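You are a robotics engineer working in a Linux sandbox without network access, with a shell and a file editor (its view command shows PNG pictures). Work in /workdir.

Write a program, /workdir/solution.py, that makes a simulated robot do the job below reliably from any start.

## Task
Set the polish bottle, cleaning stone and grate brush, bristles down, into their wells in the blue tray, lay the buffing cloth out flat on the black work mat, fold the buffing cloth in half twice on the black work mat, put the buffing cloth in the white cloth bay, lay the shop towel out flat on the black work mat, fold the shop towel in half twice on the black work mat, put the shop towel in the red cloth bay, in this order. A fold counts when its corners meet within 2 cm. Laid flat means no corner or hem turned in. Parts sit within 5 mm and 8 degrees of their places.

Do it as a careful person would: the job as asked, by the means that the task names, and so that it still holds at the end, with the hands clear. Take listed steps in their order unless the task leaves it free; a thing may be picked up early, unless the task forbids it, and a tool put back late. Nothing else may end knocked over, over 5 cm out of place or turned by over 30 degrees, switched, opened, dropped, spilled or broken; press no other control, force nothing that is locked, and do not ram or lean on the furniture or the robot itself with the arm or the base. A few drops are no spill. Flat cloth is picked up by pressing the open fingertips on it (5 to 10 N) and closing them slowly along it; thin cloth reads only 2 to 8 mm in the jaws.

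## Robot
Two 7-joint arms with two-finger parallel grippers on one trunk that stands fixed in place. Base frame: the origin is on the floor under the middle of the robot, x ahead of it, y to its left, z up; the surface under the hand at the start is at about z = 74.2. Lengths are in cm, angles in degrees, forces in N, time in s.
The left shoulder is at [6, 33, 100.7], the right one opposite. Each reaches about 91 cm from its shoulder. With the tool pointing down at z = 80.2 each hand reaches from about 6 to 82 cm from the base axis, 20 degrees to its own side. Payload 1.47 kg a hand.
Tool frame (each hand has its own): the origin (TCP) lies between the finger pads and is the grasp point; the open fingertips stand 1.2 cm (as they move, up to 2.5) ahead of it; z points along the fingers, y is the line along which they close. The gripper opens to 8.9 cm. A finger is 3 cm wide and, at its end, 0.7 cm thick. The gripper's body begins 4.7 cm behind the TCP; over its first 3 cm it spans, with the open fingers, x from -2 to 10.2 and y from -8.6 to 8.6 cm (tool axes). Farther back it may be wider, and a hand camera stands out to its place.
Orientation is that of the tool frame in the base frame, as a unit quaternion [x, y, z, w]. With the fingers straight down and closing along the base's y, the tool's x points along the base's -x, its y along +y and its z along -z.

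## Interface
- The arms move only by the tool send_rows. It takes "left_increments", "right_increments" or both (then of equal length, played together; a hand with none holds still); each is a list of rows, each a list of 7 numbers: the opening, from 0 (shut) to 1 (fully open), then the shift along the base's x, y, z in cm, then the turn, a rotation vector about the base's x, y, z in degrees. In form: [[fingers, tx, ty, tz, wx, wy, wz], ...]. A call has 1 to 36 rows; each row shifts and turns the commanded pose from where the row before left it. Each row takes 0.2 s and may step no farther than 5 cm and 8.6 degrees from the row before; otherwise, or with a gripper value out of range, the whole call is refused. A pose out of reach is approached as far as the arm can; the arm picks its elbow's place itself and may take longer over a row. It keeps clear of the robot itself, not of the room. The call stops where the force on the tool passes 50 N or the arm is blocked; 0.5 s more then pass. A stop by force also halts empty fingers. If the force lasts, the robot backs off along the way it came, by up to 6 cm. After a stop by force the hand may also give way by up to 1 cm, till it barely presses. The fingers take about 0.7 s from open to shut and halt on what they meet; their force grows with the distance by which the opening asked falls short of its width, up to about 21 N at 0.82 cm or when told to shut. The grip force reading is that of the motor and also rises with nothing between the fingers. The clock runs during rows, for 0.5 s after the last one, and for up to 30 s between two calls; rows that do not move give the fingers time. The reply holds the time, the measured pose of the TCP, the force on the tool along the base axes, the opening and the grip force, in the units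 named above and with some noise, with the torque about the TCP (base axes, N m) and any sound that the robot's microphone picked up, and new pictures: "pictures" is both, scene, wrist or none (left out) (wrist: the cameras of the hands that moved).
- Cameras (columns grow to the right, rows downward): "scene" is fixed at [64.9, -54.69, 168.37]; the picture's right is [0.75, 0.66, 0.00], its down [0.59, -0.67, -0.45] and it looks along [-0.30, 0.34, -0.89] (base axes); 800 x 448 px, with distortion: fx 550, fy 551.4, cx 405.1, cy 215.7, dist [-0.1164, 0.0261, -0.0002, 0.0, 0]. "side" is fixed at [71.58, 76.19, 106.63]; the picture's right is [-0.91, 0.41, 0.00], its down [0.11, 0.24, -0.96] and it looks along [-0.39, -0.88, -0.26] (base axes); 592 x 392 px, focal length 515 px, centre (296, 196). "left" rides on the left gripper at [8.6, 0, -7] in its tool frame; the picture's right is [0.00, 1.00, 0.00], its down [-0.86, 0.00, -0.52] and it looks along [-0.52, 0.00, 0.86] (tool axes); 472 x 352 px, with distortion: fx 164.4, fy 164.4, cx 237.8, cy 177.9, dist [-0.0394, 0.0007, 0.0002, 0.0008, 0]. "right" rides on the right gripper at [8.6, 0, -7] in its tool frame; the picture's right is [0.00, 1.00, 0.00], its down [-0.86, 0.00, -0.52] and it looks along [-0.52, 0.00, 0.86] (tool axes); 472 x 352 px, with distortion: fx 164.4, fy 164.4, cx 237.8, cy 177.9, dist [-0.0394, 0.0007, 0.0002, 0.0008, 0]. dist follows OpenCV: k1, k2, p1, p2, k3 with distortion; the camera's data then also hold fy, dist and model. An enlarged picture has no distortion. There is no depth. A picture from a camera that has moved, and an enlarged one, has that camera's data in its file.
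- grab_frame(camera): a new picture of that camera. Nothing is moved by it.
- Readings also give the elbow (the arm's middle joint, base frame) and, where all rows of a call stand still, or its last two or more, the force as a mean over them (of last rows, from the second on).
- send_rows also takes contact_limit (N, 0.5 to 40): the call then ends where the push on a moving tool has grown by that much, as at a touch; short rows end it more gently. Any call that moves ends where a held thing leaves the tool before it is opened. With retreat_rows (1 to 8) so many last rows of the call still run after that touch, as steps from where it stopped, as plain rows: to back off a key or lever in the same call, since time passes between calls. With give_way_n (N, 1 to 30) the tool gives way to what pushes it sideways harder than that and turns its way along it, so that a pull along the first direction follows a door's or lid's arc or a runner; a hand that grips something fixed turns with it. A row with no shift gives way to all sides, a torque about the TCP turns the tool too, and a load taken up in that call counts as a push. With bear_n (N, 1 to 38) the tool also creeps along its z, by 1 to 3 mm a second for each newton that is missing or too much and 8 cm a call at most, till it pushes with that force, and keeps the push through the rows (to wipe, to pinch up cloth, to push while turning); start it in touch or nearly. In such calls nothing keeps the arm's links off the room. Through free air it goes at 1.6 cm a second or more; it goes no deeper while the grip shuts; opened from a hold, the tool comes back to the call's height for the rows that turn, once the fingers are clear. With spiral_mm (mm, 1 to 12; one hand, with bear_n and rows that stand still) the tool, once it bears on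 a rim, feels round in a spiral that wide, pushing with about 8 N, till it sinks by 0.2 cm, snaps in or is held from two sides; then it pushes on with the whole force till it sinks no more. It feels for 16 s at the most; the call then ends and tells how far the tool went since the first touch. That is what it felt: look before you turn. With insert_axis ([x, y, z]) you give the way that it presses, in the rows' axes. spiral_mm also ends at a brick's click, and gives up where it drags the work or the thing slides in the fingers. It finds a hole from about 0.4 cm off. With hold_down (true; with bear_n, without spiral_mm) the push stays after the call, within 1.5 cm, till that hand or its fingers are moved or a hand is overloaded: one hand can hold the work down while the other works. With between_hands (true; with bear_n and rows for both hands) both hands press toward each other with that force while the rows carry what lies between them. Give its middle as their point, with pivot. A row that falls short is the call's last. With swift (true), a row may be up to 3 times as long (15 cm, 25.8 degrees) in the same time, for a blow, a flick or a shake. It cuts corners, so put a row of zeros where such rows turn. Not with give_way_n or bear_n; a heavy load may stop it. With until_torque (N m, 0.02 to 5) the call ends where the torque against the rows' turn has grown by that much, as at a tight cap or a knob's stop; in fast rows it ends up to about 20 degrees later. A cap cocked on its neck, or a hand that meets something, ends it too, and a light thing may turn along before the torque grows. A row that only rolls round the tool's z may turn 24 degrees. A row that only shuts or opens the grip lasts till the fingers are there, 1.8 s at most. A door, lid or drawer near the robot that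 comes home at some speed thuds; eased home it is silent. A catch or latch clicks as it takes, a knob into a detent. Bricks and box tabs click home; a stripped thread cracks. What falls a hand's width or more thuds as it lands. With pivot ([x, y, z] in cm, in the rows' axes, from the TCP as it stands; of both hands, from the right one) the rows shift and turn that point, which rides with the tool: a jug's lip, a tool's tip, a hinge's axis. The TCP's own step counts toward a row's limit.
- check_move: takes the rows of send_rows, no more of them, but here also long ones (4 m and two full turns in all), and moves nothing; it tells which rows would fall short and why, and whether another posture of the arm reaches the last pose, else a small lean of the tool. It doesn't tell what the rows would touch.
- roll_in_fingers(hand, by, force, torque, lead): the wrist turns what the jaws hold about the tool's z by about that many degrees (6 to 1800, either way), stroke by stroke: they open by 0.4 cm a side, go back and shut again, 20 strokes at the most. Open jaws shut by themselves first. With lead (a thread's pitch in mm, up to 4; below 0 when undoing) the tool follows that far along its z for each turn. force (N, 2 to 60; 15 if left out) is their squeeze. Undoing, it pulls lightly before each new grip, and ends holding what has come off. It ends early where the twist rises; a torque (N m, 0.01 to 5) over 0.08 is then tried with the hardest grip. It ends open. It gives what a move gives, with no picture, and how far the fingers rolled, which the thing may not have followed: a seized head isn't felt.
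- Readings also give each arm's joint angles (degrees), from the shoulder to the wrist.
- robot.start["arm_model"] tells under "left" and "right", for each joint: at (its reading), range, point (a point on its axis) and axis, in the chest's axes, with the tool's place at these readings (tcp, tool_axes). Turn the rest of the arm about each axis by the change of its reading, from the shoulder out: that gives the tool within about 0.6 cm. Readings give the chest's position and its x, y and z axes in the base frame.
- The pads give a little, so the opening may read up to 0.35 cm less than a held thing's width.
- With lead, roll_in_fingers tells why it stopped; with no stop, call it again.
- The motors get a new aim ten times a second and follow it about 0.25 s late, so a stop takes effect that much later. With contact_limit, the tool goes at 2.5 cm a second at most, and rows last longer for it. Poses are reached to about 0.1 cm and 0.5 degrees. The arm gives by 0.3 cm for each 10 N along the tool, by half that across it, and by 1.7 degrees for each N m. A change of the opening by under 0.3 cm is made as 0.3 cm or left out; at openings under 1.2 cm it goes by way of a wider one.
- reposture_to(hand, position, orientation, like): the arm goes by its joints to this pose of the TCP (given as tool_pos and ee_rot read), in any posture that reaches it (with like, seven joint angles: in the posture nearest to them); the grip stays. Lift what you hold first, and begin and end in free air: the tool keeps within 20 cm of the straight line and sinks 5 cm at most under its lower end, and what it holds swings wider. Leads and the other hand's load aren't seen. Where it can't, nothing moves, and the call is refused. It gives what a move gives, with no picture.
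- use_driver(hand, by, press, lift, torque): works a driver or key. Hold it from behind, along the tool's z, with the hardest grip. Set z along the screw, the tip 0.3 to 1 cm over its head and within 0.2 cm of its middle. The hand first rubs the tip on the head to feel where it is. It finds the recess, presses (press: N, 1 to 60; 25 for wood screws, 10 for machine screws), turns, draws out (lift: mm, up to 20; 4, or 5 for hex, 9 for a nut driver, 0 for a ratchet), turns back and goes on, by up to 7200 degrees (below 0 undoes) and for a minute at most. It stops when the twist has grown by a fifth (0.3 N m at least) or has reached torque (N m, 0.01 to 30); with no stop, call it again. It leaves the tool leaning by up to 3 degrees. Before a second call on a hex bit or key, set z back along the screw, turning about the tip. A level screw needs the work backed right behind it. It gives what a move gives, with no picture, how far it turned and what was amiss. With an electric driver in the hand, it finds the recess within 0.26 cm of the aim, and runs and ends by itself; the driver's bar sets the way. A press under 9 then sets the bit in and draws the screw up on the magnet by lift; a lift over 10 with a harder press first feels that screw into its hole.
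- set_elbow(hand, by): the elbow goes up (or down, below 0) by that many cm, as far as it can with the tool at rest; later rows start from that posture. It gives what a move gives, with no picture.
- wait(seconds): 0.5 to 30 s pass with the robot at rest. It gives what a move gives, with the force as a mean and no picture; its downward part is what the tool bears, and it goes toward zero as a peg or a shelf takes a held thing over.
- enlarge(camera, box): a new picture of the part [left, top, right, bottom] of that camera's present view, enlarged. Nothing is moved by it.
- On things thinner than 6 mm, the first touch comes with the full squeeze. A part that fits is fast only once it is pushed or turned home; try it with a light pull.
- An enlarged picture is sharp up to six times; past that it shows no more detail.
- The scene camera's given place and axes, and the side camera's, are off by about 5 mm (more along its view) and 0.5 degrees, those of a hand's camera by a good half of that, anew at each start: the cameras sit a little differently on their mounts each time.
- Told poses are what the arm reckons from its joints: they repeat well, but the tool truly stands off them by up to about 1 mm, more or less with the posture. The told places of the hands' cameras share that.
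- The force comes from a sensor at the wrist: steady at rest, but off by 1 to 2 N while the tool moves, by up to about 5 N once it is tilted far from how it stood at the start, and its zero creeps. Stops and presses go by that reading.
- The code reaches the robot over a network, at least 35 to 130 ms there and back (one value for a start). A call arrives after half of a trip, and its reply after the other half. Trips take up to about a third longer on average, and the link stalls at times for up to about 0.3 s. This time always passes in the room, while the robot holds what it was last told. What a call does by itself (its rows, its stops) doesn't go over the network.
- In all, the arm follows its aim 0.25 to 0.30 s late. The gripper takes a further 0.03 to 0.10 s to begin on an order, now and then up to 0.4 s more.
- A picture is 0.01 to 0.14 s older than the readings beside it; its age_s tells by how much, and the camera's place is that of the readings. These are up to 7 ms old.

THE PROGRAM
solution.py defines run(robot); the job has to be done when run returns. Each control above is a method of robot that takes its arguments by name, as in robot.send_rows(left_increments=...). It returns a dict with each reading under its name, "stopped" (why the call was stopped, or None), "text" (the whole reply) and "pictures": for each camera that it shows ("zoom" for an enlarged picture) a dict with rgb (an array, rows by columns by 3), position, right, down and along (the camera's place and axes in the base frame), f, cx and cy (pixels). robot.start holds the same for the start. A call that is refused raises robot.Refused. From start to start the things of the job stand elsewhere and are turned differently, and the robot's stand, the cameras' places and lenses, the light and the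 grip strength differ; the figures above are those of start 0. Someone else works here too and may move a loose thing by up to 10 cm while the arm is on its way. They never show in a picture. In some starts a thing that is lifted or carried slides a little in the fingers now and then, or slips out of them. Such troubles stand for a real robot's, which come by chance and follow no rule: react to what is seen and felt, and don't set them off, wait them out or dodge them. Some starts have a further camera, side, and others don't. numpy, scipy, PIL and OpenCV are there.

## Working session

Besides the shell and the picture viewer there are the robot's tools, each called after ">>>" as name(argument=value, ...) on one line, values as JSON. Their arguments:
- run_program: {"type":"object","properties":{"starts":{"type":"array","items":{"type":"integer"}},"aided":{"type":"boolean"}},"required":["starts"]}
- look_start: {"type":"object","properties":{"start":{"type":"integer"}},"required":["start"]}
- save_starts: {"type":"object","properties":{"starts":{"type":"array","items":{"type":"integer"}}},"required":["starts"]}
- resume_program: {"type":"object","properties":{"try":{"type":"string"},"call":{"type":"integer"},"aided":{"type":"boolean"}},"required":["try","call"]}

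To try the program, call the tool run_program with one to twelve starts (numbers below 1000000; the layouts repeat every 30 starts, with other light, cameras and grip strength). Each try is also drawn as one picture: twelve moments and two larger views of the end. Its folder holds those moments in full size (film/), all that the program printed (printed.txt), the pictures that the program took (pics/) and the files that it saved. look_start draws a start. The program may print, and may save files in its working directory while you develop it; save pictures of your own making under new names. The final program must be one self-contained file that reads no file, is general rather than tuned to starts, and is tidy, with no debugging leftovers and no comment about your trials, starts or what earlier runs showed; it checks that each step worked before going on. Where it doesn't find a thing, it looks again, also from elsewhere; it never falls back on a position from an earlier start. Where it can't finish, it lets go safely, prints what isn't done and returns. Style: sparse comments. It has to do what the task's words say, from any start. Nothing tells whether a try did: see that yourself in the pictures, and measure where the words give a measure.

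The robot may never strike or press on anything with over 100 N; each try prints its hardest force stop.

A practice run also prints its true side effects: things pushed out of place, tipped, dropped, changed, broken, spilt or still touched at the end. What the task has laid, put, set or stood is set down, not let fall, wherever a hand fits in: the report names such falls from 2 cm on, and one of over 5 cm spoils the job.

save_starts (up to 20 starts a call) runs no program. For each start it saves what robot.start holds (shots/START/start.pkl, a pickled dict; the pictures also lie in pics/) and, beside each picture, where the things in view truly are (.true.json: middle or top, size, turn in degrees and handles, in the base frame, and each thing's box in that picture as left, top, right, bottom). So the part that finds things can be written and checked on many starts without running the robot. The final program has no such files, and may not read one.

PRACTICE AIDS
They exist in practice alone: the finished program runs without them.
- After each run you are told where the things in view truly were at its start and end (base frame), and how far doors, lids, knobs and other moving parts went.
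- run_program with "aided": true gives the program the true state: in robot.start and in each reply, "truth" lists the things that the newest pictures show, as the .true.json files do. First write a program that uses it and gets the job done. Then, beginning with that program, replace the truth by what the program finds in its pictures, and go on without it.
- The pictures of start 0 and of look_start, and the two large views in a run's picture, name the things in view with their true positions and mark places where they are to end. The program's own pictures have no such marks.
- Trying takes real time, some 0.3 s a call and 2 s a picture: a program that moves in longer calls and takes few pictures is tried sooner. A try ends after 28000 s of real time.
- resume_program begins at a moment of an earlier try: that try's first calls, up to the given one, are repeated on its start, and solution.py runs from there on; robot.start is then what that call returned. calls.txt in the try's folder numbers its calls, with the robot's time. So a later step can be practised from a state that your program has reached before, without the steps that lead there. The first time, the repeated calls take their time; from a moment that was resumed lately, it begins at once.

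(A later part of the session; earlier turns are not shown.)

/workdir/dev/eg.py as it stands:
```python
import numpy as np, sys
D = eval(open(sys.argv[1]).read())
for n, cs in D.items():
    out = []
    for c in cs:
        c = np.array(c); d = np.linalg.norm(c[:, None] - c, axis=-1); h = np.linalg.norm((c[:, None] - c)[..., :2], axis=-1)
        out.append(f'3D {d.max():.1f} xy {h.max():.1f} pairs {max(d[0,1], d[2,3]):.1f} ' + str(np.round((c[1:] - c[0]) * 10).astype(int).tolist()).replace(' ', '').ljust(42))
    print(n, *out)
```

```bash
cd /workdir; cat src/p6_cloth.py
```

```text
# ---------------------------------------------------------------- handling cloth

INSET = 1.7
NEAR = {'right': NEAR_RIGHT, 'left': NEAR_LEFT}
# Paths of the hands: distance along the way, height, lean.
TRAIL = ((-12, 101.5, 0), (5.6, 84, 10), (9.6, 79.3, 28), (10.2, 77.1, 35))
FLIP = ((20.8, 83.5, 0), (15.9, 86.5, 0), (9.9, 85, 5), (6, 80.5, 12), (2.3, 78.3, 12))
LIFT_OFF = ((1.5, 81.4, 20), (5, 85.9, 5), (9, 88.9, 0), (10, 93.4, 0), (10, 104, 0))
SLIDE_IN = ((4, 99, 30), (11.5, 95, 30), (10.5, 91, 30), (4, 86.5, 30), (-.5, 82.5, 30), (-6.7, 77.8, 30))
# How the hands lean in the second fold; and the leans and skews of a scoop at the packet's right and far crease.
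LEANS = {'left': -14, 'right': 12}
SLANTS = (((35, 0),), ((30, 9), (29, 12), (27, 14), (25, 16)))
# A packet's layers, from the top: how far their corners follow a stroke, and how high they stand.
FOLLOW, RISE = (.75, .3, .1, 0), (1.4, 1.1, .3, 0)


class Grip:
    """A pinch at a cloth's edge: the inner finger rests on the cloth, the outer one sweeps the edge toward it."""

    def __init__(self, edge, out, yaw, layers=1, bite=BITE - .1, lean=0):
        self.edge, self.out, self.yaw, self.layers, self.bite, self.lean = edge, out, yaw, layers, bite, lean
        self.widths = np.linspace(bite + 1.3, .7, 10)

    def pose(self, width, lean, inward, height, finger):
        """The station that has the tip of the inner (1) or outer (-1) finger so far inward of the edge, and so high."""
        _, across, along = tool_axes(self.yaw, -self.out * lean).T
        tip = vec(self.edge - self.out * inward, MAT + height)
        place = tip - along * finger_reach(width) + finger * across * np.sign(across[:2] @ self.out) * width / 2
        return dict(to=place, yaw=self.yaw, lean=-self.out * lean, width=width)

    def station(self, width, above=0):
        """The hand leans just enough for the outer finger to reach the mat beside the cloth."""
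        drop, steepest = (.11, 2.5) if self.layers == 1 else (.19, 6)
        return self.pose(width, min(np.degrees(drop / (width + .7)), steepest), self.bite, drop - .1 + above, 1)

    def under(self, inward, width, above=0):
        return self.pose(width, self.lean, inward, .05 + .7 * np.sin(np.radians(self.lean)) + above, -1)

    def sweep(self):
        stations = [self.station(width) for width in self.widths]
        return [dict(rows=3)] + [dict(by=(b['to'] - a['to']) * (1, 1, 0), lean=b['lean'], width=b['width']) for a, b in zip(stations, stations[1:])]


class Folder(Bench):
    def __init__(self, robot):
        super().__init__(robot)
        self.cloth = self.last_seen = self.flat = None
        self.doubts = 0

    def work_spot(self):
        """Where the middle of a spread cloth is best: on the mat, in easy reach, and away from the bottle."""
        x, y = self.mat.place[:2]
        spot = vec(np.clip(47, x - np.interp(x, (51, 55), (1, 2.3)), x + 1.6), y + 2.2)
        return spot - (.6, 0) if spare_reach('left', vec(spot - (0, CLOTH / 2), MAT)) < 3 else spot

    def see(self, views, around):
        low = np.maximum(around - 26, self.mat.place[:2] - (23, 50))
        high = np.minimum(around + 26, self.mat.place[:2] + (40, 59))
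        return find_sheet(self.cloth, views, Grid(low, high, .15), MAT + .1)

    def look_over(self, around, height):
        x, y = np.clip(around[0], 40, 56), around[1]
        if y > self.mat.place[1] + 12:
            self.make_way('left')
            goals = {'left': (vec(x, y, height + 8), 270)}
        elif y < self.mat.place[1] - 20:
            goals = {'right': (vec(max(around[0], 34), y + 6, height), -270)}
        else:
            y = max(y, self.mat.place[1] - 8)
            goals = {'left': (vec(x, y + 12, height), 270), 'right': (vec(x, y - 12, height), -90)}
        self.fly(goals, 92 if len(goals) == 1 else 90)
        return [self.look(hand) for hand in goals]

    def inspect(self):
        """The cloth's whole outline, sought first where it was last known to be."""
        mat = self.mat.place[:2]
        for around in (self.last_seen, mat + (0, 34), mat, mat + (14, 36), mat + (0, 18), mat - (0, 15)):
            views = []
            for height in (94, 97, 100):
                views = views + self.look_over(around, height)
                sheet = self.see(views, around)
                if not sheet:
                    break
                around = self.last_seen = sheet.centre
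                if sheet.is_whole:
                    return sheet
        raise Trouble(f'the {self.cloth.name} is not to be found')

    def close_up(self, corner, ways):
        """An enlarged picture, by the right hand's camera from straight above, of a corner with these ways out."""
        spot = corner - 2 * ways.sum(0)
        yaw = -90 if spot[1] > self.tray.place[1] + 9 else -270
        self.fly({'right': (vec(np.clip(spot[0], 32, 62), spot[1] + 8.6 * toward(yaw)[1], 92), yaw)}, 90)
        pixel = np.clip(self.look('right').project(vec(spot, MAT + 1))[0], (62, 46), (410, 306))
        box = [int(v) for v in vec(pixel - (62, 46), pixel + (62, 46))]
        HOOK(self, 'close', 'right', corner, ways)
        return View(self.call_camera('enlarge', 'right', box=box), self.mounts['right'])

    def lower_corner(self, sheet, k):
        """Where a near corner of the bottom layer is: as on the flat cloth, unless that has been moved."""
        return self.flat.corners[k] if norm(self.flat.corners[k] - sheet.corners[k]) < 3 else sheet.corners[k]

    def aim(self, sheet, grips_on, is_held=False):
        """Hovers over the grips that grips_on names for an outline, and returns them as seen from there."""
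        grips = grips_on(sheet)
        if len(grips) > 1 and norm(grips['left'].edge - grips['right'].edge) < 18:
            raise Trouble('there is no room for both hands on the cloth')
        self.fly({h: (vec(g.station(4)['to'][:2], 86), g.yaw) for h, g in grips.items()}, 86)
        closer = self.see(sheet.views + [self.look(h) for h in grips], sheet.centre)
        if closer and max(norm(grips[h].edge - g.edge) for h, g in grips_on(closer).items()) < 1.5 + is_held + 2 * self.doubts:
            self.doubts = 0
            return grips_on(closer)
        if not is_held:
            self.doubts += 1
            raise Trouble('the cloth is not where it was')
        return grips

    def pinch(self, grips, force=6):
        self.move({h: [g.station(g.widths[0], above) for above in (4, .8)] for h, g in grips.items()})
        self.move({h: [dict(g.station(g.widths[0], .25), rows=2), dict(rows=1)] for h, g in grips.items()})
        self.move({h: g.sweep() for h, g in grips.items()}, bear_n=force, may_empty=True)
        self.move({h: [dict(by=-(.04 + .03 * force) * self.axes(h)[:, 2], rows=2)] for h in grips}, may_empty=True)
        self.shut(list(grips))

    def shut(self, hands, thickest=FULL_WIDTH):
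        """Shuts the jaws hard: on soft cloth they may halt early, and then need a new run at it."""
        loose = hands
        for again in range(4):
            if again:
                self.move({h: [dict(width=self.opening(h) + .4)] for h in loose}, may_empty=True)
            self.move({h: [dict(width=0)] for h in loose}, may_empty=True)
            loose = [h for h in loose if self.now[h + '_gripper_force'] < 11 or self.opening(h) > thickest]
            if not loose:
                break

    def check_pinch(self, hands):
        if any(self.opening(h) < .08 or self.width[h] > 0 for h in hands):
            raise Trouble('the cloth is not in the fingers')

    def corner_grip(self, sheet, side, end, yaw):
        """The grip on that side of the outline, as near to its first (0) or second (1) corner as the mat's edge allows."""
        out = sheet.outs[side]
        places = [sheet.corners[(side + end) % 4] + leftward(out) * inset * (1 - 2 * end) for inset in INSET + np.arange(0, 4, .3)]
        grips = [Grip(sheet.edge(place, out), out, yaw + wrap(bearing(out) + 90 - yaw, 180)) for place in places]
        return min(grips, key=lambda grip: self.astride(grip, 1))

    def astride(self, grip, axis):
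        """Whether the fingers would work across the mat's near or far edge (0), or across its right or left one (1)."""
        feet = grip.edge + rectangle(5.5, 3.2, (-1.25, 0)) @ (grip.out, leftward(grip.out))
        return len(set(np.abs((feet - self.mat.place[:2]) @ self.mat.axes[:2, axis]) < MAT_RIM[0][axis])) > 1

    def far_grips(self, sheet):
        return {'right': self.corner_grip(sheet, 1, 0, -90), 'left': self.corner_grip(sheet, 1, 1, 270)}

    def take_far_hem(self, sheet, give):
        """Lifts the far hem a little, and returns how far to the left of its middle the hands hold it."""
        grips, out = self.aim(sheet, self.far_grips), sheet.outs[1]
        self.pinch(grips)
        self.check_pinch(HANDS)
        self.move({h: [dict(by=vec(-out * give, 3))] for h in HANDS}, step=2)
        lopsided = (grips['left'].edge + grips['right'].edge - sheet.corners[FAR_RIGHT] - sheet.corners[FAR_LEFT]) @ leftward(out) / 2
        return lopsided * (abs(lopsided) > .25)

    def tighten(self, most):
        """Draws the hem between the hands straight, and returns half their distance."""
        along = unit(self.place('left') - self.place('right'))
        self.move({h: [dict(by=SIDE[h] * along * most / 2, rows=int(most / .25))] for h in HANDS}, contact_limit=2)
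        pull = (self.force('right') - self.force('left')) @ along / 2
        self.move({h: [dict(by=-SIDE[h] * along * np.clip((pull - .5) * .04, 0, .3), rows=2)] for h in HANDS})
        self.check_pinch(HANDS)
        return norm(self.place('left') - self.place('right')) / 2

    def carry_hem(self, half, stations, **options):
        """Moves the hem between the hands through stations of its middle, its outward bearing, and a lean along that."""
        paths = {h: [] for h in HANDS}
        for middle, angle, lean in stations:
            for h, yaw in zip(HANDS, (270, -90)):
                place = middle + vec(leftward(toward(angle)), 0) * SIDE[h] * half
                paths[h].append(dict(to=place, yaw=yaw + angle, lean=toward(angle) * lean + reaching_lean(h, place) * (place[2] > 85)))
        self.move(paths, **options)
        self.check_pinch(HANDS)

    def press(self, strokes, shift=None, layers=1, lean=(0, 0), **options):
        """Shut fingers come down on the cloth along their stations, press on it, and draw it along."""
        paths = {}
        for h, (way, yaw) in strokes.items():
            axes = tool_axes(yaw, lean)
            tip = axes[:, 2] * finger_reach(0) - UP * (np.abs(axes[2, :2]) @ (1.5, .7))
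            paths[h] = [dict(to=vec(xy, MAT - .1 + .1 * layers + up) - tip, yaw=yaw, lean=lean, width=0, rows=2) for xy, up in way]
        self.move({h: [dict(path[0], z=80)] + path for h, path in paths.items()}, may_empty=True)
        self.move({h: [dict(rows=2)] + ([dict(by=vec(shift[h], 0), rows=int(2 * norm(shift[h])) + 1)] if shift else []) for h in strokes},
                  bear_n=3, may_empty=True, **options)

    def press_drag(self, strokes, *how):
        self.press(strokes, *how)
        self.move({h: [dict(by=.6 * UP, rows=2), dict(z=80)] for h in strokes}, may_empty=True)

    def slip_off(self, hands):
        self.move({h: [dict(width=1.8, rows=2), dict(by=-3 * self.axes(h)[:, 2], rows=2), dict(z=82, lean=(0, 0))] for h in hands}, may_empty=True)

    def shortfall(self, sheet):
        return -spare_reach('right', self.far_grips(sheet)['right'].station(4)['to'])

    def fetch(self, sheet, need):
        """Draws the far hem so much nearer with a left fingertip on a corner; it must not cross the mat's edge."""
        self.make_way('left')
        need, (x, y) = need + 1.5, self.mat.place[:2]
        left_lags = bearing(sheet.outs[1]) < -12 and sheet.tips[NEAR_LEFT][0] > max(34, x - 15)
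        k, side = (NEAR_LEFT, 2) if left_lags else (NEAR_RIGHT, 0)
        spot = sheet.tips[k] - vec(1.1, 1.7) @ sheet.ways_out(k)
        nearest = max(29, x - (20 if spot[1] > y + 18.3 else 16))
        shift = vec(max(nearest - spot[0], sheet.sides[side] - CLOTH - min(need / .6, 10)), min(y + 21.5 - sheet.rim[:, 1].min(), 0))
        if shift[0] > -3:
            spot = sheet.corners[FAR_RIGHT] - 2.2 * (sheet.outs[0] + sheet.outs[1])
            aside = np.clip(sheet.corners[FAR_RIGHT][1] - y - 18, 0, need / .75)
            shift = -vec(np.clip((need - aside * .75) / .6, 0, max(sheet.sides[0] - 19.5, 2)), aside)
        self.fly({'left': (vec(spot, 86), 270)}, 86)
        self.press_drag({'left': ([(spot, 0)], 270)}, {'left': shift})
        self.last_seen = sheet.centre + shift / 2

    def spread(self, sheet, aside):
        """Lifts the cloth by its far corners till it hangs free, and lays it out trailing."""
        lopsided = self.take_far_hem(sheet, 1)
        half = self.tighten(3)
        spot = self.last_seen = self.work_spot() + (0, aside + lopsided - self.cloth.drift + .5 * (self.room_on_mat(sheet.centre) < 3))
        middle, angle = (self.place('left') + self.place('right')) / 2, bearing(self.place('left') - self.place('right')) - 90
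        self.carry_hem(half, [(vec(max(middle[0] - 10, 36), middle[1] - 2, 104), angle, 0), (vec(max(spot[0] - 17, 27.5), spot[1], 104), 0, 0)], step=3)
        self.carry_hem(half, [(vec(spot + (x, 0), z), 0, lean) for x, z, lean in TRAIL], step=2)
        self.slip_off(HANDS)

    def unroll(self, sheet, turned_in):
        """Brushes far corners outward, just above the cloth, to open what lies turned over there."""
        paths, low = {}, MAT + finger_reach(0) + .2
        for k, missing in turned_in.items():
            h, way = 'right' if k == FAR_RIGHT else 'left', unit(missing)
            middle = sheet.corners[k] - leftward(way) * (vec(1.2, 1.8) @ sheet.ways_out(k) @ leftward(way))
            start, end = middle - way * (norm(missing) + 2.2), middle + way * (norm(missing) - .3)
            end = end - way * max(1.6 - self.room_on_mat(end), 0)
            yaw = wrist_yaw(h, middle, bearing(way) + 90, 180, 90 + 180 * SIDE[h])
            paths[h] = [dict(to=vec(start, low + .8), yaw=yaw, lean=(0, 0), width=0), dict(z=low, rows=3), dict(rows=1),
                        dict(to=vec(end, low), rows=10), dict(by=UP, rows=2), dict(z=82)]
        self.fly({h: (path[0]['to'] + 5 * UP, path[0]['yaw']) for h, path in paths.items()}, 86)
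        self.move(paths, may_empty=True)

    def iron(self, sheet):
        """Presses out the arch that the pinch leaves along the far hem, and takes up the slack at the near corners."""
        out = sheet.outs[1]
        for marks in ((.065, .66), (.34, .935)):
            edges = [sheet.edge(sheet.corners[FAR_RIGHT] + leftward(out) * mark * sheet.sides[1], out) for mark in marks]
            self.press_drag({h: ([(edge - out * inward, up) for inward, up in ((.7, 1.6), (1.2, .7), (1.5, .15))], yaw + bearing(out))
                             for h, yaw, edge in zip(('right', 'left'), (-90, 270), edges)})
< truncated lines 254-387 >
...frame', 'right'), self.mounts['right'])
        uv, seen = view.project(layers((spots, MAT + .1)))
        share = colour(self.cloth.tint, view.sample(uv[None]))[0] * seen
        SEEN(self, 'behind', share.sum(), seen.sum())
        return share.sum()

    def crease_grip(self, edge, out, slants):
        """The scoop at this edge with the first lean, and skew toward the right, that the arm reaches."""
        for lean, skew in slants:
            way = toward(bearing(out) - skew)
            if spare_reach('right', vec(edge + way * (.6 + WRIST * np.sin(np.radians(lean))), MAT)) > .3:
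                break
        return Grip(edge, way, bearing(way) - 90, lean=lean)

    def scoop(self, grip):
        """One finger slides under the crease, the other comes down on it, and the jaws shut on all its layers."""
        first, last = vec(1.5, 4.5), vec(1.8, 1.3)
        for _ in range(3):
            stages = [grip.under(*stage) for stage in np.linspace(first, last, 11)]
            self.go('right', dict(stages[0], rows=6), dict(rows=1), *stages[1:], dict(rows=1), may_empty=True)
            self.go('right', dict(grip.under(last[0], .4), width=0), may_empty=True)
            if self.now['right_gripper_force'] < 11 or self.opening('right') > .55:
                self.shut(['right'], .55)
            HOOK(self, 'closed')
            if self.opening('right') < .7:
                break
            last -= (.3, .15)

    def unhook(self, grip):
        self.go('right', dict(grip.under(1.6, 3, .2), rows=3), dict(grip.under(-1, 3, .2), rows=5), may_empty=True)

    def lift_packet(self, sheet, side):
        """Takes the packet by the crease on that side while the left hand holds it still, and lifts it till it hangs free."""
        out = sheet.outs[side]
        place = sheet.corners[NEAR_LEFT] + sheet.outs[1 - side] * 6.3 + out * CLOTH / 2
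        grip = self.aim(sheet, lambda s: {'right': self.crease_grip(s.edge(place, out), out, SLANTS[side])})['right']
        self.go('right', grip.under(-1, 4.5, 5), grip.under(-.8, 4.5, .6), dict(grip.under(-.6, 4.5), rows=3))
        pin, yaw = sheet.edge(place, -out) + out * 3.9, bearing(out) + 360 - 180 * side
        self.fly({'left': (vec(pin - out * 5, 86), yaw)}, 88)
        self.press({'left': ([(pin, 1.2), (pin, .3)], yaw)}, None, 4, out * 12, hold_down=True)
        self.go('left', dict(rows=3), bear_n=12, hold_down=True, may_empty=True)
        self.scoop(grip)
        is_held = self.opening('right') > (self.cloth.packed if side == FAR else .08)
        if not is_held:
            self.unhook(grip)
        try:
            self.go('left', dict(by=.6 * UP, rows=2), dict(by=vec(-out, 1.2), width=1.4, rows=3), dict(by=vec(-out * 2, 1.5), rows=2),
                    dict(by=vec(sheet.outs[2] * 10 - out * 4, 8), lean=(0, 0)), may_empty=True)
        except Trouble:
            self.rise('left')
        HOOK(self, 'scooped')
        self.park('left')
        if not is_held:
            raise Trouble('not all layers of the crease are in the fingers')
        stations = [dict(to=vec(self.place('right')[:2] - out * back, z), lean=-out * lean) for back, z, lean in LIFT_OFF]
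        self.go('right', *stations[:2], step=2)
        if side == FAR and self.shows(grip.edge + Grid((-1.8, 0), (-.3, 5), .25).xy.reshape(-1, 2) @ (out, leftward(out))) > 2:
            self.go('right', stations[0], dict(grip.under(1.8, .4, .5), width=0), step=2, may_empty=True)
            self.unhook(grip)
            raise Trouble('a layer has stayed on the mat')
        self.go('right', *stations[2:], step=2)
        self.go('right', dict(yaw=min(self.yaw('right'), -130)))
        self.raise_elbow('right')

    def carry_packet(self, place, yaw):
        """Keeps well ahead of the shoulder, or the elbow would swing out; if stopped with the packet still held, it goes on."""
        station = dict(to=vec(max(place[0], 46), place[1], 104), yaw=yaw)
        try:
            self.go('right', station, step=3)
        except Trouble:
            self.check_pinch(['right'])
            self.raise_elbow('right', 8)
            self.go('right', station, step=3)
        self.raise_elbow('right', 8)

    def put_away(self, sheet, side):
        """Draws the packet in over the bay's outer wall, so that it lies down in one piece."""
        self.refit_tray()
        self.lift_packet(sheet, side)
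        end = np.sign(self.cloth.bay[0])
        outward, yaw = self.tray.axes[:2, 0] * end, bearing(self.tray.axes[:, 0]) - 180 - 90 * end
        bay = self.last_seen = self.in_tray(self.cloth.bay - (0, end * (side == FAR)))[:2]
        self.carry_packet(bay, yaw)
        HOOK(self, 'over')
        tilt = end * toward(np.clip(bearing(bay - SHOULDER['right']), -4, 4))
        self.go('right', *[dict(to=vec(bay + outward * s, z), lean=tilt * lean) for s, z, lean in SLIDE_IN], step=1.5)
        self.check_pinch(['right'])
        self.go('right', dict(by=vec(-outward * .4, .3), width=2.4, rows=2), dict(by=vec(-outward, 2), rows=3), dict(by=3 * UP),
                dict(z=92, lean=(0, 0)), may_empty=True)

    def square_up(self, sheet):
        """Measures how far apart the packet's four corners lie, and strokes the upper layers onto the bottom one if need be."""
        bottom, ways = self.lower_corner(sheet, NEAR_LEFT), sheet.ways_out(NEAR_LEFT)
        lead = vec(0, 1)
        for _ in range(2):
            view = self.close_up(bottom, ways)
            ends = sorted((ways @ (end - bottom) for end in raised_corners(self.cloth, view, bottom, ways)), key=lambda end: end[1])
            if not ends:
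                return
            top = ends[0]
            lead = np.clip(ends[1] - top, (-1, 0), (.7, 3)) if len(ends) > 1 else lead
            corners = np.array([top, top + lead, (top + lead) / 2, (0, 0)])
            shift, gap = best_stroke(corners, FOLLOW, RISE), widest_gap(np.c_[corners, RISE])
            SEEN(self, 'corners', np.array(ends), bottom, ways, gap, shift)
            spot = bottom + (top - np.where(shift < -.4, 5.5, 2.6)) @ ways
            if not 1.85 < gap < 3.2 or norm(shift) < .4 or self.room_on_mat(np.array([spot, spot + shift @ ways])) < 2:
                return
            self.stroke(spot, (shift + .15 * unit(shift)) @ ways, wrist_yaw('right', spot, bearing(ways[0]), 180, -270))
            STEP(self, 'square', None)

    def stroke(self, spot, shift, yaw):
        """Draws the top of the packet along with the right hand's fingertips."""
        self.fly({'right': (vec(max(spot[0], 30), spot[1], 90), yaw)}, 90)
        self.press_drag({'right': ([(spot, 1.2), (spot, .3)], yaw)}, {'right': shift}, 4, (-15 * (spot[0] < 32), 0))
        self.go('right', dict(to=vec(max(spot[0], 32), spot[1], 90), lean=(0, 0)))

    def room_on_mat(self, points):
        return room_within(points, self.mat, 2 * MAT_RIM[0])

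    def room_in_bay(self, points):
        return room_within(points, Pose(self.in_tray(self.cloth.bay), self.tray.axes), BAY_SIZE)

    def settle(self, sheet, side):
        """Strokes the top corner of the packet in the bay back onto the others: the layers fan out as it is carried."""
        ways = self.tray.axes[:2, :2].T * np.sign(self.cloth.bay[0]) * [[1], [-1 if side == FAR else 1]]
        corner = sheet.corners[(sheet.corners @ ways.sum(0)).argmax()]
        for again in range(3):
            top, aside, ahead = stepped_corners(self.cloth, self.close_up(corner, ways), corner, ways)
            top[1] -= .25 * (not self.cloth.is_stiff)  # an upturned edge seems to reach farther
            if not again:
                first, lowest = (aside, ahead), [ahead]
                top[0] = top[0] if self.cloth.is_stiff else min(top[0], ahead[0] - 1.6)  # a thin top hem hardly shows
            else:
                lowest = [point for point in first if max((point - aside) @ (.6, 1), (point - ahead) @ (1, .45)) < .3] or lowest
            between = [point for point in (aside, ahead) if min(norm(point - low) for low in lowest) > .4]
            corners = np.array([top] + between + lowest)
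            follow, rise = np.repeat(self.cloth.tiers + ((0, 0),), (1, len(between), len(lowest)), 0).T
            shift = best_stroke(corners, follow, rise)
            gain = widest_gap(corners) - widest_gap(corners + np.outer(follow, shift))
            SEEN(self, 'steps', corners, corner, ways, shift)
            spot = corner + (top - np.where(shift < -.4, 5.5, 2.8)) @ ways
            if not 1.3 < widest_gap(corners) < 6 or gain < .25 or self.room_in_bay(np.array([spot, spot + shift @ ways])) < 2:
                return
            self.stroke(spot, shift @ ways, bearing(self.tray.axes[:, 0]) - 270)
        self.close_up(corner, ways)  # DEV

    def lay_down(self):
        """Lowers whatever cloth the hands hold onto the mat and lets it go."""
        holding = [h for h in HANDS if self.width[h] < .1 and self.opening(h) > .08]
        if holding and min(self.place(h)[2] for h in holding) > 81:
            shift = self.work_spot() - np.mean([self.place(h)[:2] for h in holding], 0)
            if norm(shift) > 20:
                self.move({h: [dict(z=104, lean=(0, 0)), dict(by=vec(shift - (6, 0), 0))] for h in holding}, step=3)
                shift = vec(12, 0)
            self.move({h: [dict(by=vec(shift * .8, 0), z=78.5)] for h in holding}, step=2)
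            self.last_seen = self.work_spot()
        elif holding:
            self.move({h: [dict(z=min(self.place(h)[2], 77.8))] for h in holding}, step=2, may_empty=True)

    def rise(self, hand):
        here = self.place(hand)
        inward = unit(SHOULDER[hand] - here[:2]) * np.clip(4 - spare_reach(hand, here), 0, 4)
        self.go(hand, dict(width=max(self.width[hand], 1.8), rows=2), dict(by=-2 * self.axes(hand)[:, 2] + vec(inward, 0), rows=2),
                dict(z=max(here[2], 84)), may_empty=True)

    def withdraw(self):
        """Opens the hands a little and takes them up and apart, the left one first."""
        for step in (self.lay_down, lambda: self.rise('left'), lambda: self.park('left'), lambda: self.rise('right')):
            try:
                step()
            except Trouble as trouble:
                print(f'While letting go: {trouble}')

    def lay_flat_or_fold(self, sheet, tries):
        on_mat, by_mat = (self.room_on_mat(sheet.rim) > -over and self.shortfall(sheet) < 0 for over in (.5, 2.5))
        off_bottle = sheet.corners[NEAR_RIGHT][1] - self.in_tray(BOTTLE.well)[1] - (BITE - self.cloth.bite) / 2
        square = abs(bearing(-sheet.outs[3])) < 3.5 and norm(sheet.centre - self.work_spot()) < 2.2 and off_bottle > 8.9
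        in_place = on_mat and (square or tries['spread'] > 1 and off_bottle > 8.6)
        is_spread = (in_place or by_mat and tries['spread']) and sheet.measures(CLOTH - 2, CLOTH - .5, 5.5)
        turned_in = sheet.turned_in(1.1 if tries['iron'] else 2.5)
        tucked = [h for h, k in NEAR.items() if sheet.gaps[k] > .95]
        is_drawn = is_spread and (tries['iron'] or not tries['untuck'])
        is_ironed = in_place and tries['iron'] and sheet.is_flat() and (tries['unroll'] or not turned_in)
        need = max(self.shortfall(sheet), sheet.corners[FAR_LEFT][0] - 67 if tries['step'] == 1 else -1)
        if is_ironed and sheet.bow()[0] > 1.45 and tries['hem'] < 2:
            tries['hem'] += 1
            self.draw_out(sheet)
        elif is_ironed:
            STEP(self, 'flat', sheet)
            tries['true up'] = tries['fold'] = tries['lift'] = 0
            self.first_fold(sheet)
        elif is_drawn and tucked and tries['untuck'] < 2:
            tries['untuck'], tries['iron'] = tries['untuck'] + 1, 0
            self.untuck(sheet, tucked)
        elif is_drawn and turned_in and tries['unroll'] < 2:
            tries['unroll'] += 1
            if self.cloth.is_stiff or tries['unroll'] > 1 and tries['iron']:
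                self.unroll(sheet, turned_in)
            else:
                self.draw_back(sheet, .5)  # a limp hem curls under rather than over
        elif is_spread and tries['iron'] < 2 - sheet.is_flat():
            tries['iron'] += 1
            self.iron(sheet)
        elif need > -.7:
            self.fetch(sheet, need)
        elif on_mat and any(self.astride(grip, 0) for grip in self.far_grips(sheet).values()) and tries['draw'] < 2:
            tries['draw'] += 1
            self.draw_back(sheet, 2.5)
        else:
            astray = max(sheet.rim[:, 1].max() - self.mat.place[1] - MAT_RIM[0, 1], 0) - max(9 - off_bottle, 0)
            if tries['spread'] and abs(astray) < 2.5:
                tries['aside'] = np.clip(tries['aside'] - astray, -2, 2)
            tries['spread'] += 1
            tries['iron'] = tries['unroll'] = tries['untuck'] = tries['hem'] = 0
            self.flat = None
            self.spread(sheet, tries['aside'])

    def pack(self, cloth, spreads=0):  # DEV2
        """Takes the cloth into its bay, each step chosen by the outline that the last one left; tells whether it lies well there."""
        self.cloth, self.flat, side, tries = cloth, None, None, Counter()
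        self.last_seen = self.mat.place[:2] + cloth.bay * (1.4, 0) + (3, 36)
        if spreads: tries['spread'], tries['step'], self.last_seen = spreads, 1, self.work_spot()  # DEV
        while tries['step'] < 30 and tries['trouble'] < 6:
            tries['step'] += 1
            try:
                sheet = self.inspect()
                if self.room_in_bay(sheet.centre) > 0:
                    STEP(self, 'square' if tries['settle'] else 'bay', sheet)
                    if tries['settle'] or self.room_in_bay(sheet.rim) < -1.5:
                        return self.room_in_bay(sheet.rim) > -.8 and sheet.measures(CLOTH / 2, CLOTH / 2, 2.5)
                    tries['settle'] += 1
                    self.settle(sheet, side)
                elif self.flat and sheet.area < 300:
                    STEP(self, 'fold2', sheet)
                    self.park('left')
                    if not cloth.is_stiff and not tries['lift']:
                        self.square_up(sheet)
                    tries['lift'] += 1
                    side = FAR if tries['lift'] == tries['fold'] == 1 else RIGHT
                    self.put_away(sheet, side)
                elif self.flat and sheet.measures(CLOTH / 2 + .3, CLOTH + .2, 4.5):
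                    STEP(self, 'fold1', sheet)
                    tries['true up'] += 1
                    if tries['true up'] > 2 or not self.true_up(sheet, 1.2 if tries['fold'] else 1.9):
                        tries['true up'], tries['fold'] = 0, tries['fold'] + 1
                        self.second_fold(sheet, min(cloth.bite + .6 * (tries['fold'] - 1), BITE))
                else:
                    self.lay_flat_or_fold(sheet, tries)
            except Trouble as trouble:
                print(f'{cloth.name}: {trouble}')
                tries['trouble'] += 1
                self.withdraw()
        raise Trouble(f'the {cloth.name} is not folded in its bay')
```

```bash
cd /workdir; sed -n 252,392p src/p6_cloth.py
```

```text
            self.press_drag({h: ([(edge - out * inward, up) for inward, up in ((.7, 1.6), (1.2, .7), (1.5, .15))], yaw + bearing(out))
                             for h, yaw, edge in zip(('right', 'left'), (-90, 270), edges)})
        self.draw_back(sheet, 1.6)

    def draw_near_corners(self, sheet, shifts):
        """Draws near corners along with a fingertip each, as far as the mat goes."""
        strokes, axes, limit = {}, self.mat.axes[:2, :2], MAT_RIM[0] - 1.5
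        for h in shifts:
            start = (sheet.corners[NEAR[h]] - 2 * sheet.ways_out(NEAR[h]).sum(0) - self.mat.place[:2]) @ axes
            start = np.clip(start, -limit, limit)
            strokes[h] = [(self.mat.place[:2] + axes @ start, .15)], 90 + 180 * SIDE[h] + bearing(sheet.outs[1])
            shifts[h] = axes @ (np.clip(start + shifts[h] @ axes, -limit, limit) - start)
        self.fly({h: (vec(way[0][0], 80), yaw) for h, (way, yaw) in strokes.items()}, 80)
        self.press_drag(strokes, shifts)

    def draw_back(self, sheet, length):
        """Draws the near corners toward the robot and a little apart; one that lags far, all the way into line with the far hem."""
        out, shifts = sheet.outs[1], {}
        for h, far in (('right', FAR_RIGHT), ('left', FAR_LEFT)):
            lag = sheet.corners[far] - out * CLOTH - sheet.corners[NEAR[h]]
            shifts[h] = .4 * SIDE[h] * leftward(out) + (unit(lag) * min(norm(lag) + .8, 7) if -lag @ out > 1.8 else -length * out)
        self.draw_near_corners(sheet, shifts)

    def untuck(self, sheet, hands):
        """Rolls near corners off what is turned under there, by drawing them inward."""
        self.draw_near_corners(sheet, {h: -sheet.ways_out(NEAR[h]).sum(0) * min(1.6 * sheet.gaps[NEAR[h]], 3.5) for h in hands})

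    def draw_out(self, sheet):
        """Draws the slack out of the near hem where it lags most."""
        (lag, edge), out = sheet.bow(), sheet.outs[3]
        hand, spot = 'left' if edge[1] > sheet.centre[1] else 'right', edge - 1.3 * out
        yaw = 90 + 180 * SIDE[hand] + bearing(-out)
        self.fly({hand: (vec(spot, 80), yaw)}, 80)
        self.press_drag({hand: ([(spot, .15)], yaw)}, {hand: out * (lag - .3)})

    def crimp(self, sheet):
        """Leaves a slight ridge by the near right corner, so that this layer will later rise in the pinch with the one above."""
        grip = self.corner_grip(sheet, 0, 0, 0)
        over, wide, narrow = (grip.pose(width, 0, BITE, height, 1) for width, height in ((2.8, .8), (2.8, .1), (1.2, .1)))
        self.fly({'right': (wide['to'] + 5 * UP, grip.yaw)}, 86)
        if self.cloth.is_stiff:
            self.pinch({'right': Grip(grip.edge, grip.out, grip.yaw, 1, 1.7)})
        else:
            self.go('right', over, dict(wide, rows=3))
            self.go('right', dict(rows=3), dict(by=(narrow['to'] - wide['to']) * (1, 1, 0), width=1.2, rows=5), bear_n=6, may_empty=True)
        self.go('right', dict(by=vec(grip.out * .4, 1.5), width=1.8, rows=2), dict(z=84, lean=(0, 0)), may_empty=True)

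    def smooth_off(self, ahead, strokes):
        """Lets a turned-over edge go, strokes it open with the trailing fingers by these lengths, and presses it down to these heights."""
        paths = {}
        for h, (length, height) in strokes.items():
            low = MAT + finger_reach(2.4) + height
            paths[h] = [dict(by=vec(ahead * .8, 0), width=2.4, rows=2),
                        dict(by=vec(ahead * (length - 2.2), 0), z=low + 1, lean=self.lean(h) - ahead * (self.lean(h) @ ahead), rows=3),
                        dict(by=vec(ahead * 1.2, 0), z=low + .4, rows=3), dict(by=vec(ahead * .2, 0), z=low, rows=3), dict(rows=2),
                        dict(by=vec(ahead * .3, 1), rows=2), dict(z=82)]
        self.move(paths, may_empty=True)

    def first_fold(self, sheet):
        """Far corners onto near corners."""
        self.flat = sheet
        self.crimp(sheet)
        lopsided = self.take_far_hem(sheet, 1.5)
        half = self.tighten(1.5)
        out = sheet.outs[3]
        right, left = (np.array(self.cloth.trims) + [(0, lopsided - half), (0, lopsided + half)]) @ (-out, leftward(-out))
        goal = sheet.corners[[NEAR_LEFT, NEAR_RIGHT]].mean(0) + (right + left) / 2
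        self.last_seen = goal - out * CLOTH / 4
        self.carry_hem(norm(left - right) / 2, [(vec(goal - out * s, z), bearing(left - right) - 90, lean) for s, z, lean in FLIP], step=2)
        self.smooth_off(out, {h: (3.5, .15) for h in HANDS})

    def true_up(self, sheet, play):
        """Draws the upper layer back, with two fingertips near the crease, if it stands well out over the lower one."""
        misses = {h: sheet.corners[k] - self.lower_corner(sheet, k) for h, k in NEAR.items()}
        if max(map(norm, misses.values())) < play:
            return False
        spots = {h: sheet.corners[k] - vec(9.5, 3.5) @ sheet.ways_out(k) for h, k in NEAR.items()}
        self.fly({h: (vec(spot, 84), 90 + 180 * SIDE[h]) for h, spot in spots.items()}, 86)
        self.press_drag({h: ([(spot, 1), (spot, .3)], 90 + 180 * SIDE[h]) for h, spot in spots.items()},
                        {h: -.8 * miss + (0, .2) for h, miss in misses.items()}, 2)
        return True

    def take_right_end(self, sheet, bite):
        """Pinches both layers by the hem and by the crease, and lifts them a little. The hands lean apart, to have room so close together."""
        out = sheet.outs[0] if sheet.outs[0] @ self.flat.outs[0] > .99 else self.flat.outs[0]
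        start, far = self.lower_corner(sheet, NEAR_RIGHT), leftward(out)
        self.pinch(self.aim(sheet, lambda s: {'right': Grip(s.edge(start + far * INSET, out), out, bearing(far), 2, bite)}), self.cloth.bear)
        HOOK(self, 'right')
        inset = (self.place('right')[:2] - start) @ far
        if not (.17 if self.cloth.is_stiff else .25) < self.opening('right') < 1.2:
            raise Trouble('the two layers are not both in the fingers')
        self.go('right', dict(by=vec(-far * .65, 0), z=77.3, lean=far * 15, rows=3))
        place = start + far * (max((sheet.corners[FAR_RIGHT] - start) @ far, CLOTH / 2 - 1) - 3.3)
        for _ in range(3):
            self.pinch(self.aim(sheet, lambda s: {'left': Grip(s.edge(place, out) + far * 1.5, out, bearing(far) + 180, 2, BITE)}, True),
                       self.cloth.bear)
            HOOK(self, 'left')
            if self.opening('left') > .08 or self.opening('right') < .08:
                break
            self.doubts += 1
            self.slip_off(['left'])
        self.check_pinch(HANDS)
        apart = (self.place('left') - self.place('right'))[:2] @ far + .5
        share = np.clip((spare_reach('left', self.place('left')) - 2) / 5, 0, 1)
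        back = {h: [dict(to=self.place(h) + vec(-out * .9, .5), lean=self.lean(h))] for h in HANDS}
        self.move({'left': [dict(by=vec(-out * 1.8 + far * .6 * share, 3), lean=far * LEANS['left'] * share)],
                   'right': [dict(by=vec(-out * 1.8 + far * .1 * share, 3), lean=far * (15 - 3 * share))]}, step=2)
        if self.shows(self.place('right')[:2] + Grid((-3, 1), (4, 4), .25).xy.reshape(-1, 2) @ (far, out)) > 10:
            self.move(back, step=2, may_empty=True)
            raise Trouble('a layer has stayed on the mat')
        return {'right': inset, 'left': inset + apart}

    def second_fold(self, sheet, bite):
        """Right end onto left end. A stiff cloth is set down a little short and then brushed open."""
        from_hem = self.take_right_end(sheet, bite)
        goal, ahead, across, paths = self.lower_corner(sheet, NEAR_LEFT), sheet.outs[2], -leftward(sheet.outs[2]), {}
        for h in HANDS:
            line = goal + across * (from_hem[h] + self.cloth.setback)
            short = (.45 + .65 * (bite - self.cloth.bite)) * (self.cloth.is_stiff and h == 'right')
            paths[h] = [dict(to=vec(line - ahead * (s + short * (CLOTH / 2 - s) / 11.6), z), yaw=bearing(across) + 180 * (h == 'left'),
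                             lean=across * LEANS[h] - ahead * lean) for s, z, lean in FLIP]
        self.last_seen = sheet.centre + ahead * CLOTH / 4
        self.move(paths, step=2)
        self.check_pinch(HANDS)
        self.smooth_off(ahead, {'left': (BITE + .5, 1.2), 'right': (bite + .5, .45)})
        self.move({h: [dict(by=vec(-across * LEANS[h] / 3, 4), lean=(0, 0))] for h in HANDS})
        self.park('left')
        if self.cloth.is_stiff:
            HOOK(self, 'unbrushed')
            low = MAT + finger_reach(0) + .55
            self.go('right', *[dict(to=vec(goal + across * INSET - ahead * s, low + up), width=0, rows=rows)
                               for s, up, rows in ((6, 4, 1), (6, .2, 3), (5, 0, 2), (1.5, 0, 6), (.8, .8, 2), (.8, 4, 1))], may_empty=True)

    def shows(self, spots):
        """On how many of these spots of the mat the right hand's camera sees the cloth."""
        view = View(self.call_camera('grab_frame', 'right'), self.mounts['right'])
        uv, seen = view.project(layers((spots, MAT + .1)))
        share = colour(self.cloth.tint, view.sample(uv[None]))[0] * seen
        SEEN(self, 'behind', share.sum(), seen.sum())
        return share.sum()
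```

```bash
cd /workdir; cat > dev/e124.txt <<'E'
{73:([[33.8,-38.6,74.5],[33.8,-38.8,75.7],[34.1,-37.8,75.5],[34.9,-37.7,74.7]],[[66.5,-51.1,74.5],[66.1,-51.8,74.9],[66.5,-51.4,74.8],[66.0,-51.3,74.6]]),
74:([[33.7,-33.9,74.5],[33.3,-34.3,76.1],[32.6,-33.9,74.6],[33.9,-34.1,75.0]],[[65.6,-34.4,74.5],[64.0,-38.0,75.0],[64.7,-38.3,74.8],[66.0,-36.7,76.1]]),
75:([[29.0,-28.8,74.5],[29.6,-29.4,75.9],[29.5,-28.5,75.5],[30.0,-28.5,74.7]],[[59.0,-27.1,74.5],[60.4,-31.3,75.0],[60.7,-30.4,74.7],[60.1,-29.3,75.1]]),
76:([[24.1,-29.6,74.6],[24.6,-28.3,75.8],[23.2,-27.5,74.9],[24.8,-28.6,74.5]],[[57.2,-42.0,74.5],[57.1,-41.9,75.0],[57.2,-42.5,74.8],[57.1,-42.4,74.6]]),
77:([[33.7,-39.3,74.5],[33.0,-39.4,76.2],[33.2,-38.2,74.6],[34.4,-38.9,74.7]],[[66.5,-51.9,74.6],[65.5,-51.6,75.1],[66.1,-52.0,74.6],[65.6,-52.3,74.6]]),
78:([[33.8,-29.2,74.5],[33.5,-32.2,78.2],[32.9,-30.7,75.1],[34.1,-29.1,74.8]],[[67.6,-41.1,74.5],[67.3,-41.3,74.8],[67.4,-41.5,74.6],[67.0,-41.6,74.5]]),
79:([[24.7,-33.7,74.5],[24.2,-33.8,76.1],[23.9,-33.2,74.9],[25.6,-33.8,74.9]],[[55.6,-47.8,74.5],[55.7,-47.5,75.5],[55.4,-48.1,74.6],[54.4,-47.5,75.0]]),
80:([[24.0,-39.2,74.5],[23.4,-40.0,75.9],[24.2,-38.2,75.4],[25.0,-38.9,74.6]],[[56.8,-50.4,74.5],[56.7,-50.3,75.0],[55.8,-53.1,74.5],[56.3,-50.7,74.6]]),
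81:([[34.0,-29.4,74.5],[33.8,-30.0,75.8],[32.8,-29.4,75.1],[34.6,-29.5,74.6]],[[66.5,-41.6,74.5],[66.4,-41.8,74.9],[68.0,-40.6,74.5],[66.5,-41.4,74.9]]),
82:([[33.8,-38.3,74.5],[33.7,-38.8,76.0],[34.1,-37.7,75.2],[34.9,-38.2,74.6]],[[66.5,-51.0,74.5],[67.0,-51.0,75.1],[66.6,-52.3,74.5],[66.6,-50.3,74.6]]),
83:([[33.9,-29.3,74.5],[33.4,-30.2,75.9],[33.2,-29.8,75.2],[35.0,-29.1,74.7]],[[67.1,-40.4,74.5],[67.2,-40.2,75.1],[67.1,-40.5,74.7],[66.5,-40.9,74.7]]),
84:([[30.0,-27.4,74.5],[30.8,-26.9,75.6],[30.8,-26.8,74.9],[30.6,-27.9,74.6]],[[61.5,-42.8,74.5],[60.5,-42.7,75.1],[60.6,-43.3,74.6],[60.8,-42.7,74.7]])}
E
python3 dev/eg.py dev/e124.txt; cat dev/pp.py; for s in 74 75; do tail -75 runs/124_start$s/calls.txt | cut -c1-150; ls runs/124_start$s/pics | tail -45 | tr '\n' ' '; done
```

```text
73 3D 1.8 xy 1.6 pairs 1.2 [[0,-2,12],[3,8,10],[11,9,2]]              3D 0.9 xy 0.8 pairs 0.9 [[-4,-7,4],[0,-3,3],[-5,-2,1]]            
74 3D 1.7 xy 1.3 pairs 1.7 [[-4,-4,16],[-11,0,1],[2,-2,5]]            3D 4.0 xy 4.0 pairs 4.0 [[-16,-36,5],[-9,-39,3],[4,-23,16]]       
75 3D 1.6 xy 1.0 pairs 1.6 [[6,-6,14],[5,3,10],[10,3,2]]              3D 4.5 xy 4.4 pairs 4.5 [[14,-42,5],[17,-33,2],[11,-22,6]]        
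76 3D 2.3 xy 2.3 pairs 2.0 [[5,13,12],[-9,21,3],[7,10,-1]]            3D 0.6 xy 0.6 pairs 0.5 [[-1,1,5],[0,-5,3],[-1,-4,1]]             
77 3D 2.1 xy 1.5 pairs 1.8 [[-7,-1,17],[-5,11,1],[7,4,2]]             3D 1.2 xy 1.0 pairs 1.2 [[-10,3,5],[-4,-1,0],[-9,-4,0]]           
78 3D 4.8 xy 3.2 pairs 4.8 [[-3,-30,37],[-9,-15,6],[3,1,3]]           3D 0.8 xy 0.8 pairs 0.5 [[-3,-2,3],[-2,-4,1],[-6,-5,0]]           
79 3D 1.8 xy 1.8 pairs 1.8 [[-5,-1,16],[-8,5,4],[9,-1,4]]             3D 1.4 xy 1.3 pairs 1.2 [[1,3,10],[-2,-3,1],[-12,3,5]]            
80 3D 2.3 xy 2.0 pairs 1.7 [[-6,-8,14],[2,10,9],[10,3,1]]             3D 3.0 xy 2.9 pairs 2.5 [[-1,1,5],[-10,-27,0],[-5,-3,1]]          
81 3D 1.9 xy 1.8 pairs 1.9 [[-2,-6,13],[-12,0,6],[6,-1,1]]            3D 2.0 xy 2.0 pairs 1.7 [[-1,-2,4],[15,10,0],[0,2,4]]             
82 3D 1.9 xy 1.3 pairs 1.6 [[-1,-5,15],[3,6,7],[11,1,1]]              3D 2.0 xy 2.0 pairs 2.0 [[5,0,6],[1,-13,0],[1,7,1]]               
83 3D 2.3 xy 1.9 pairs 2.0 [[-5,-9,14],[-7,-5,7],[11,2,2]]            3D 1.1 xy 1.0 pairs 0.7 [[1,2,6],[0,-1,2],[-6,-5,2]]              
84 3D 1.4 xy 1.1 pairs 1.4 [[8,5,11],[8,6,4],[6,-5,1]]                3D 1.2 xy 1.0 pairs 1.2 [[-10,1,6],[-9,-5,1],[-7,1,2]]            
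import sys, cv2, numpy as np
cols, w, run = int(sys.argv[1]), int(sys.argv[2]), sys.argv[3]; ims = []
import glob
for n in sys.argv[4:]:
    f = glob.glob(f'/workdir/runs/{run}/pics/{n}*.png')[0] if '/' not in n else glob.glob(f'/workdir/runs/{n.split("/")[0]}/pics/{n.split("/")[1]}*.png')[0]
    im = cv2.imread(f); im = cv2.resize(im, (w, int(im.shape[0] * w / im.shape[1])), interpolation=cv2.INTER_CUBIC)
    cv2.putText(im, n, (4, 14), 0, .5, (0, 255, 255), 1); ims.append(im)
h = max(i.shape[0] for i in ims); ims = [np.vstack([i, np.zeros((h - i.shape[0], w, 3), np.uint8)]) for i in ims]
ims += [np.zeros((h, w, 3), np.uint8)] * (-len(ims) % cols)
cv2.imwrite('/workdir/view/m.png', np.vstack([np.hstack(ims[i:i + cols]) for i in range(0, len(ims), cols)]))
321 581.2 s grab_frame
322 582.7 s send_rows
323 584.0 s send_rows
324 587.0 s send_rows
325 588.1 s send_rows
326 593.8 s send_rows
327 595.5 s send_rows
328 596.8 s send_rows
329 597.9 s send_rows
330 598.0 s grab_frame
331 601.9 s send_rows
332 605.8 s send_rows
333 606.9 s send_rows
334 609.6 s send_rows
335 613.5 s send_rows
336 617.0 s send_rows
337 617.1 s grab_frame
338 617.2 s grab_frame
339 620.2 s send_rows
340 622.9 s send_rows
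341 623.0 s grab_frame
342 626.7 s send_rows
343 626.8 s grab_frame
344 629.9 s send_rows
345 630.0 s grab_frame
346 632.4 s send_rows
347 635.0 s send_rows
348 636.9 s send_rows
349 638.0 s send_rows
350 639.3 s send_rows
351 643.6 s send_rows
352 644.5 s send_rows
353 645.3 s send_rows
354 648.2 s send_rows
355 651.1 s send_rows
356 653.1 s send_rows
357 653.3 s grab_frame
358 655.2 s send_rows
359 657.5 s send_rows
360 660.0 s send_rows
361 660.9 s send_rows
362 662.5 s send_rows
363 666.4 s send_rows
364 666.5 s grab_frame
365 666.6 s grab_frame
366 669.5 s send_rows
367 672.2 s send_rows
368 672.4 s grab_frame
369 676.3 s send_rows
370 676.4 s grab_frame
371 679.0 s send_rows
372 679.1 s grab_frame
373 681.7 s send_rows
374 684.8 s send_rows
375 686.6 s send_rows
376 687.7 s send_rows
377 689.0 s send_rows
378 693.3 s send_rows
379 694.8 s send_rows
380 697.8 s send_rows
381 700.9 s send_rows
382 702.8 s send_rows
383 705.8 s send_rows
384 706.7 s send_rows
385 711.0 s send_rows
386 712.8 s reposture_to
387 719.5 s send_rows
388 722.1 s send_rows
389 723.4 s send_rows
390 725.1 s reposture_to
391 725.3 s grab_frame
392 726.3 s send_rows
393 726.5 s grab_frame
394 728.4 s send_rows
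395 730.3 s send_rows
318_right.png 330_left.json 330_left.png 331_right.json 331_right.png 341_right.json 341_right.png 342_left.json 342_left.png 355_left.json 355_left.png 356_right.json 356_right.png 358_right.json 358_right.png 366_left.json 366_left.png 376_right.json 376_right.png 383_left.json 383_left.png 384_right.json 384_right.png 387_right.json 387_right.png 390_right.json 390_right.png 392_right.json 392_right.png 404_right.json 404_right.png 412_left.json 412_left.png 413_right.json 413_right.png 416_right.json 416_right.png 418_right.json 418_right.png 420_right.json 420_right.png 440_right.json 440_right.png 442_right.json 442_right.png 304 540.3 s send_rows
305 540.3 s grab_frame
306 542.5 s send_rows
307 545.0 s send_rows
308 546.8 s send_rows
309 547.8 s send_rows
310 549.0 s send_rows
311 553.2 s send_rows
312 554.6 s send_rows
313 555.4 s send_rows
314 556.8 s send_rows
315 558.3 s send_rows
316 559.7 s send_rows
317 560.7 s send_rows
318 562.9 s send_rows
319 568.5 s send_rows
320 572.7 s send_rows
321 574.1 s send_rows
322 576.5 s send_rows
323 578.1 s send_rows
324 581.4 s send_rows
325 583.2 s send_rows
326 583.2 s grab_frame
327 585.0 s send_rows
328 587.3 s send_rows
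329 588.9 s send_rows
330 590.5 s send_rows
331 592.3 s send_rows
332 596.1 s send_rows
333 596.1 s grab_frame
334 596.2 s grab_frame
335 599.2 s send_rows
336 601.9 s send_rows
337 601.9 s grab_frame
338 605.5 s send_rows
339 605.6 s grab_frame
340 608.0 s send_rows
341 608.1 s grab_frame
342 610.5 s send_rows
343 613.5 s send_rows
344 615.4 s send_rows
345 616.4 s send_rows
346 617.6 s send_rows
347 621.8 s send_rows
348 623.2 s send_rows
349 624.0 s send_rows
350 625.0 s send_rows
351 626.6 s send_rows
352 627.9 s send_rows
353 629.0 s send_rows
354 630.3 s send_rows
355 631.3 s send_rows
356 635.5 s send_rows
357 636.9 s send_rows
358 637.7 s send_rows
359 639.5 s send_rows
360 640.6 s send_rows
361 643.4 s send_rows
362 646.4 s send_rows
363 648.2 s send_rows
364 651.2 s send_rows
365 652.0 s send_rows
366 656.2 s send_rows
367 657.6 s reposture_to
368 664.2 s send_rows
369 667.0 s send_rows
370 668.2 s send_rows
371 668.2 s grab_frame
372 669.4 s send_rows
373 669.5 s grab_frame
374 669.5 s enlarge
375 670.8 s send_rows
376 670.9 s grab_frame
377 672.9 s send_rows
378 674.9 s send_rows
290_right.png 300_right.json 300_right.png 301_left.json 301_left.png 313_left.json 313_left.png 314_right.json 314_right.png 317_right.json 317_right.png 325_left.json 325_left.png 332_right.json 332_right.png 340_left.json 340_left.png 341_right.json 341_right.png 344_right.json 344_right.png 346_right.json 346_right.png 348_right.json 348_right.png 371_right.json 371_right.png 378_left.json 378_left.png 379_right.json 379_right.png 382_right.json 382_right.png 385_right.json 385_right.png 387_right.json 387_right.png 418_right.json 418_right.png 420_right.json 420_right.png 421_zoom.json 421_zoom.png 423_right.json 423_right.png 
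```

```bash
cd /workdir; python3 dev/pp.py 4 470 124_start74 341 355 356 358 366 376 383 384 387 390 392 404 412 413 416 418 420 440; cp view/m.png view/m74.png; python3 dev/pp.py 4 470 124_start75 300 313 314 317 325 332 340 341 344 346 348 371 378 379 382 385 387 418 420 421; cp view/m.png view/m75.png; ls runs/124_start78/pics | grep png | tr '\n' ' '; echo; ls runs/124_start80/pics | grep png| tail -22 | tr '\n' ' '
```

```text
000_left.png 000_right.png 000_scene.png 000_side.png 004_right.png 009_right.png 011_right.png 014_right.png 016_right.png 019_right.png 021_right.png 024_right.png 045_right.png 047_right.png 050_right.png 052_right.png 068_right.png 070_right.png 073_right.png 075_right.png 090_right.png 092_right.png 097_left.png 100_left.png 102_left.png 104_right.png 105_left.png 121_left.png 122_right.png 136_left.png 137_right.png 144_right.png 145_left.png 159_left.png 160_right.png 162_right.png 171_left.png 179_right.png 186_left.png 187_right.png 190_right.png 191_zoom.png 199_right.png 200_zoom.png 202_right.png 204_right.png 207_right.png 222_right.png 231_right.png 233_right.png 234_zoom.png 241_right.png 242_zoom.png 250_right.png 251_zoom.png 258_right.png 261_left.png 267_left.png 269_left.png 276_left.png 278_left.png 284_left.png 291_left.png 294_right.png 295_left.png 309_left.png 310_right.png 323_left.png 324_right.png 334_right.png 335_left.png 347_left.png 348_right.png 350_right.png 360_left.png 367_right.png 376_left.png 377_right.png 380_right.png 382_right.png 384_right.png 401_right.png 410_right.png 412_right.png 413_zoom.png 420_right.png 421_zoom.png 428_right.png 429_zoom.png 431_right.png 
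296_right.png 309_left.png 310_right.png 319_right.png 320_left.png 333_left.png 334_right.png 336_right.png 345_left.png 352_right.png 360_left.png 361_right.png 364_right.png 366_right.png 368_right.png 381_right.png 388_right.png 391_right.png 392_zoom.png 399_right.png 400_zoom.png 402_right.png 
```

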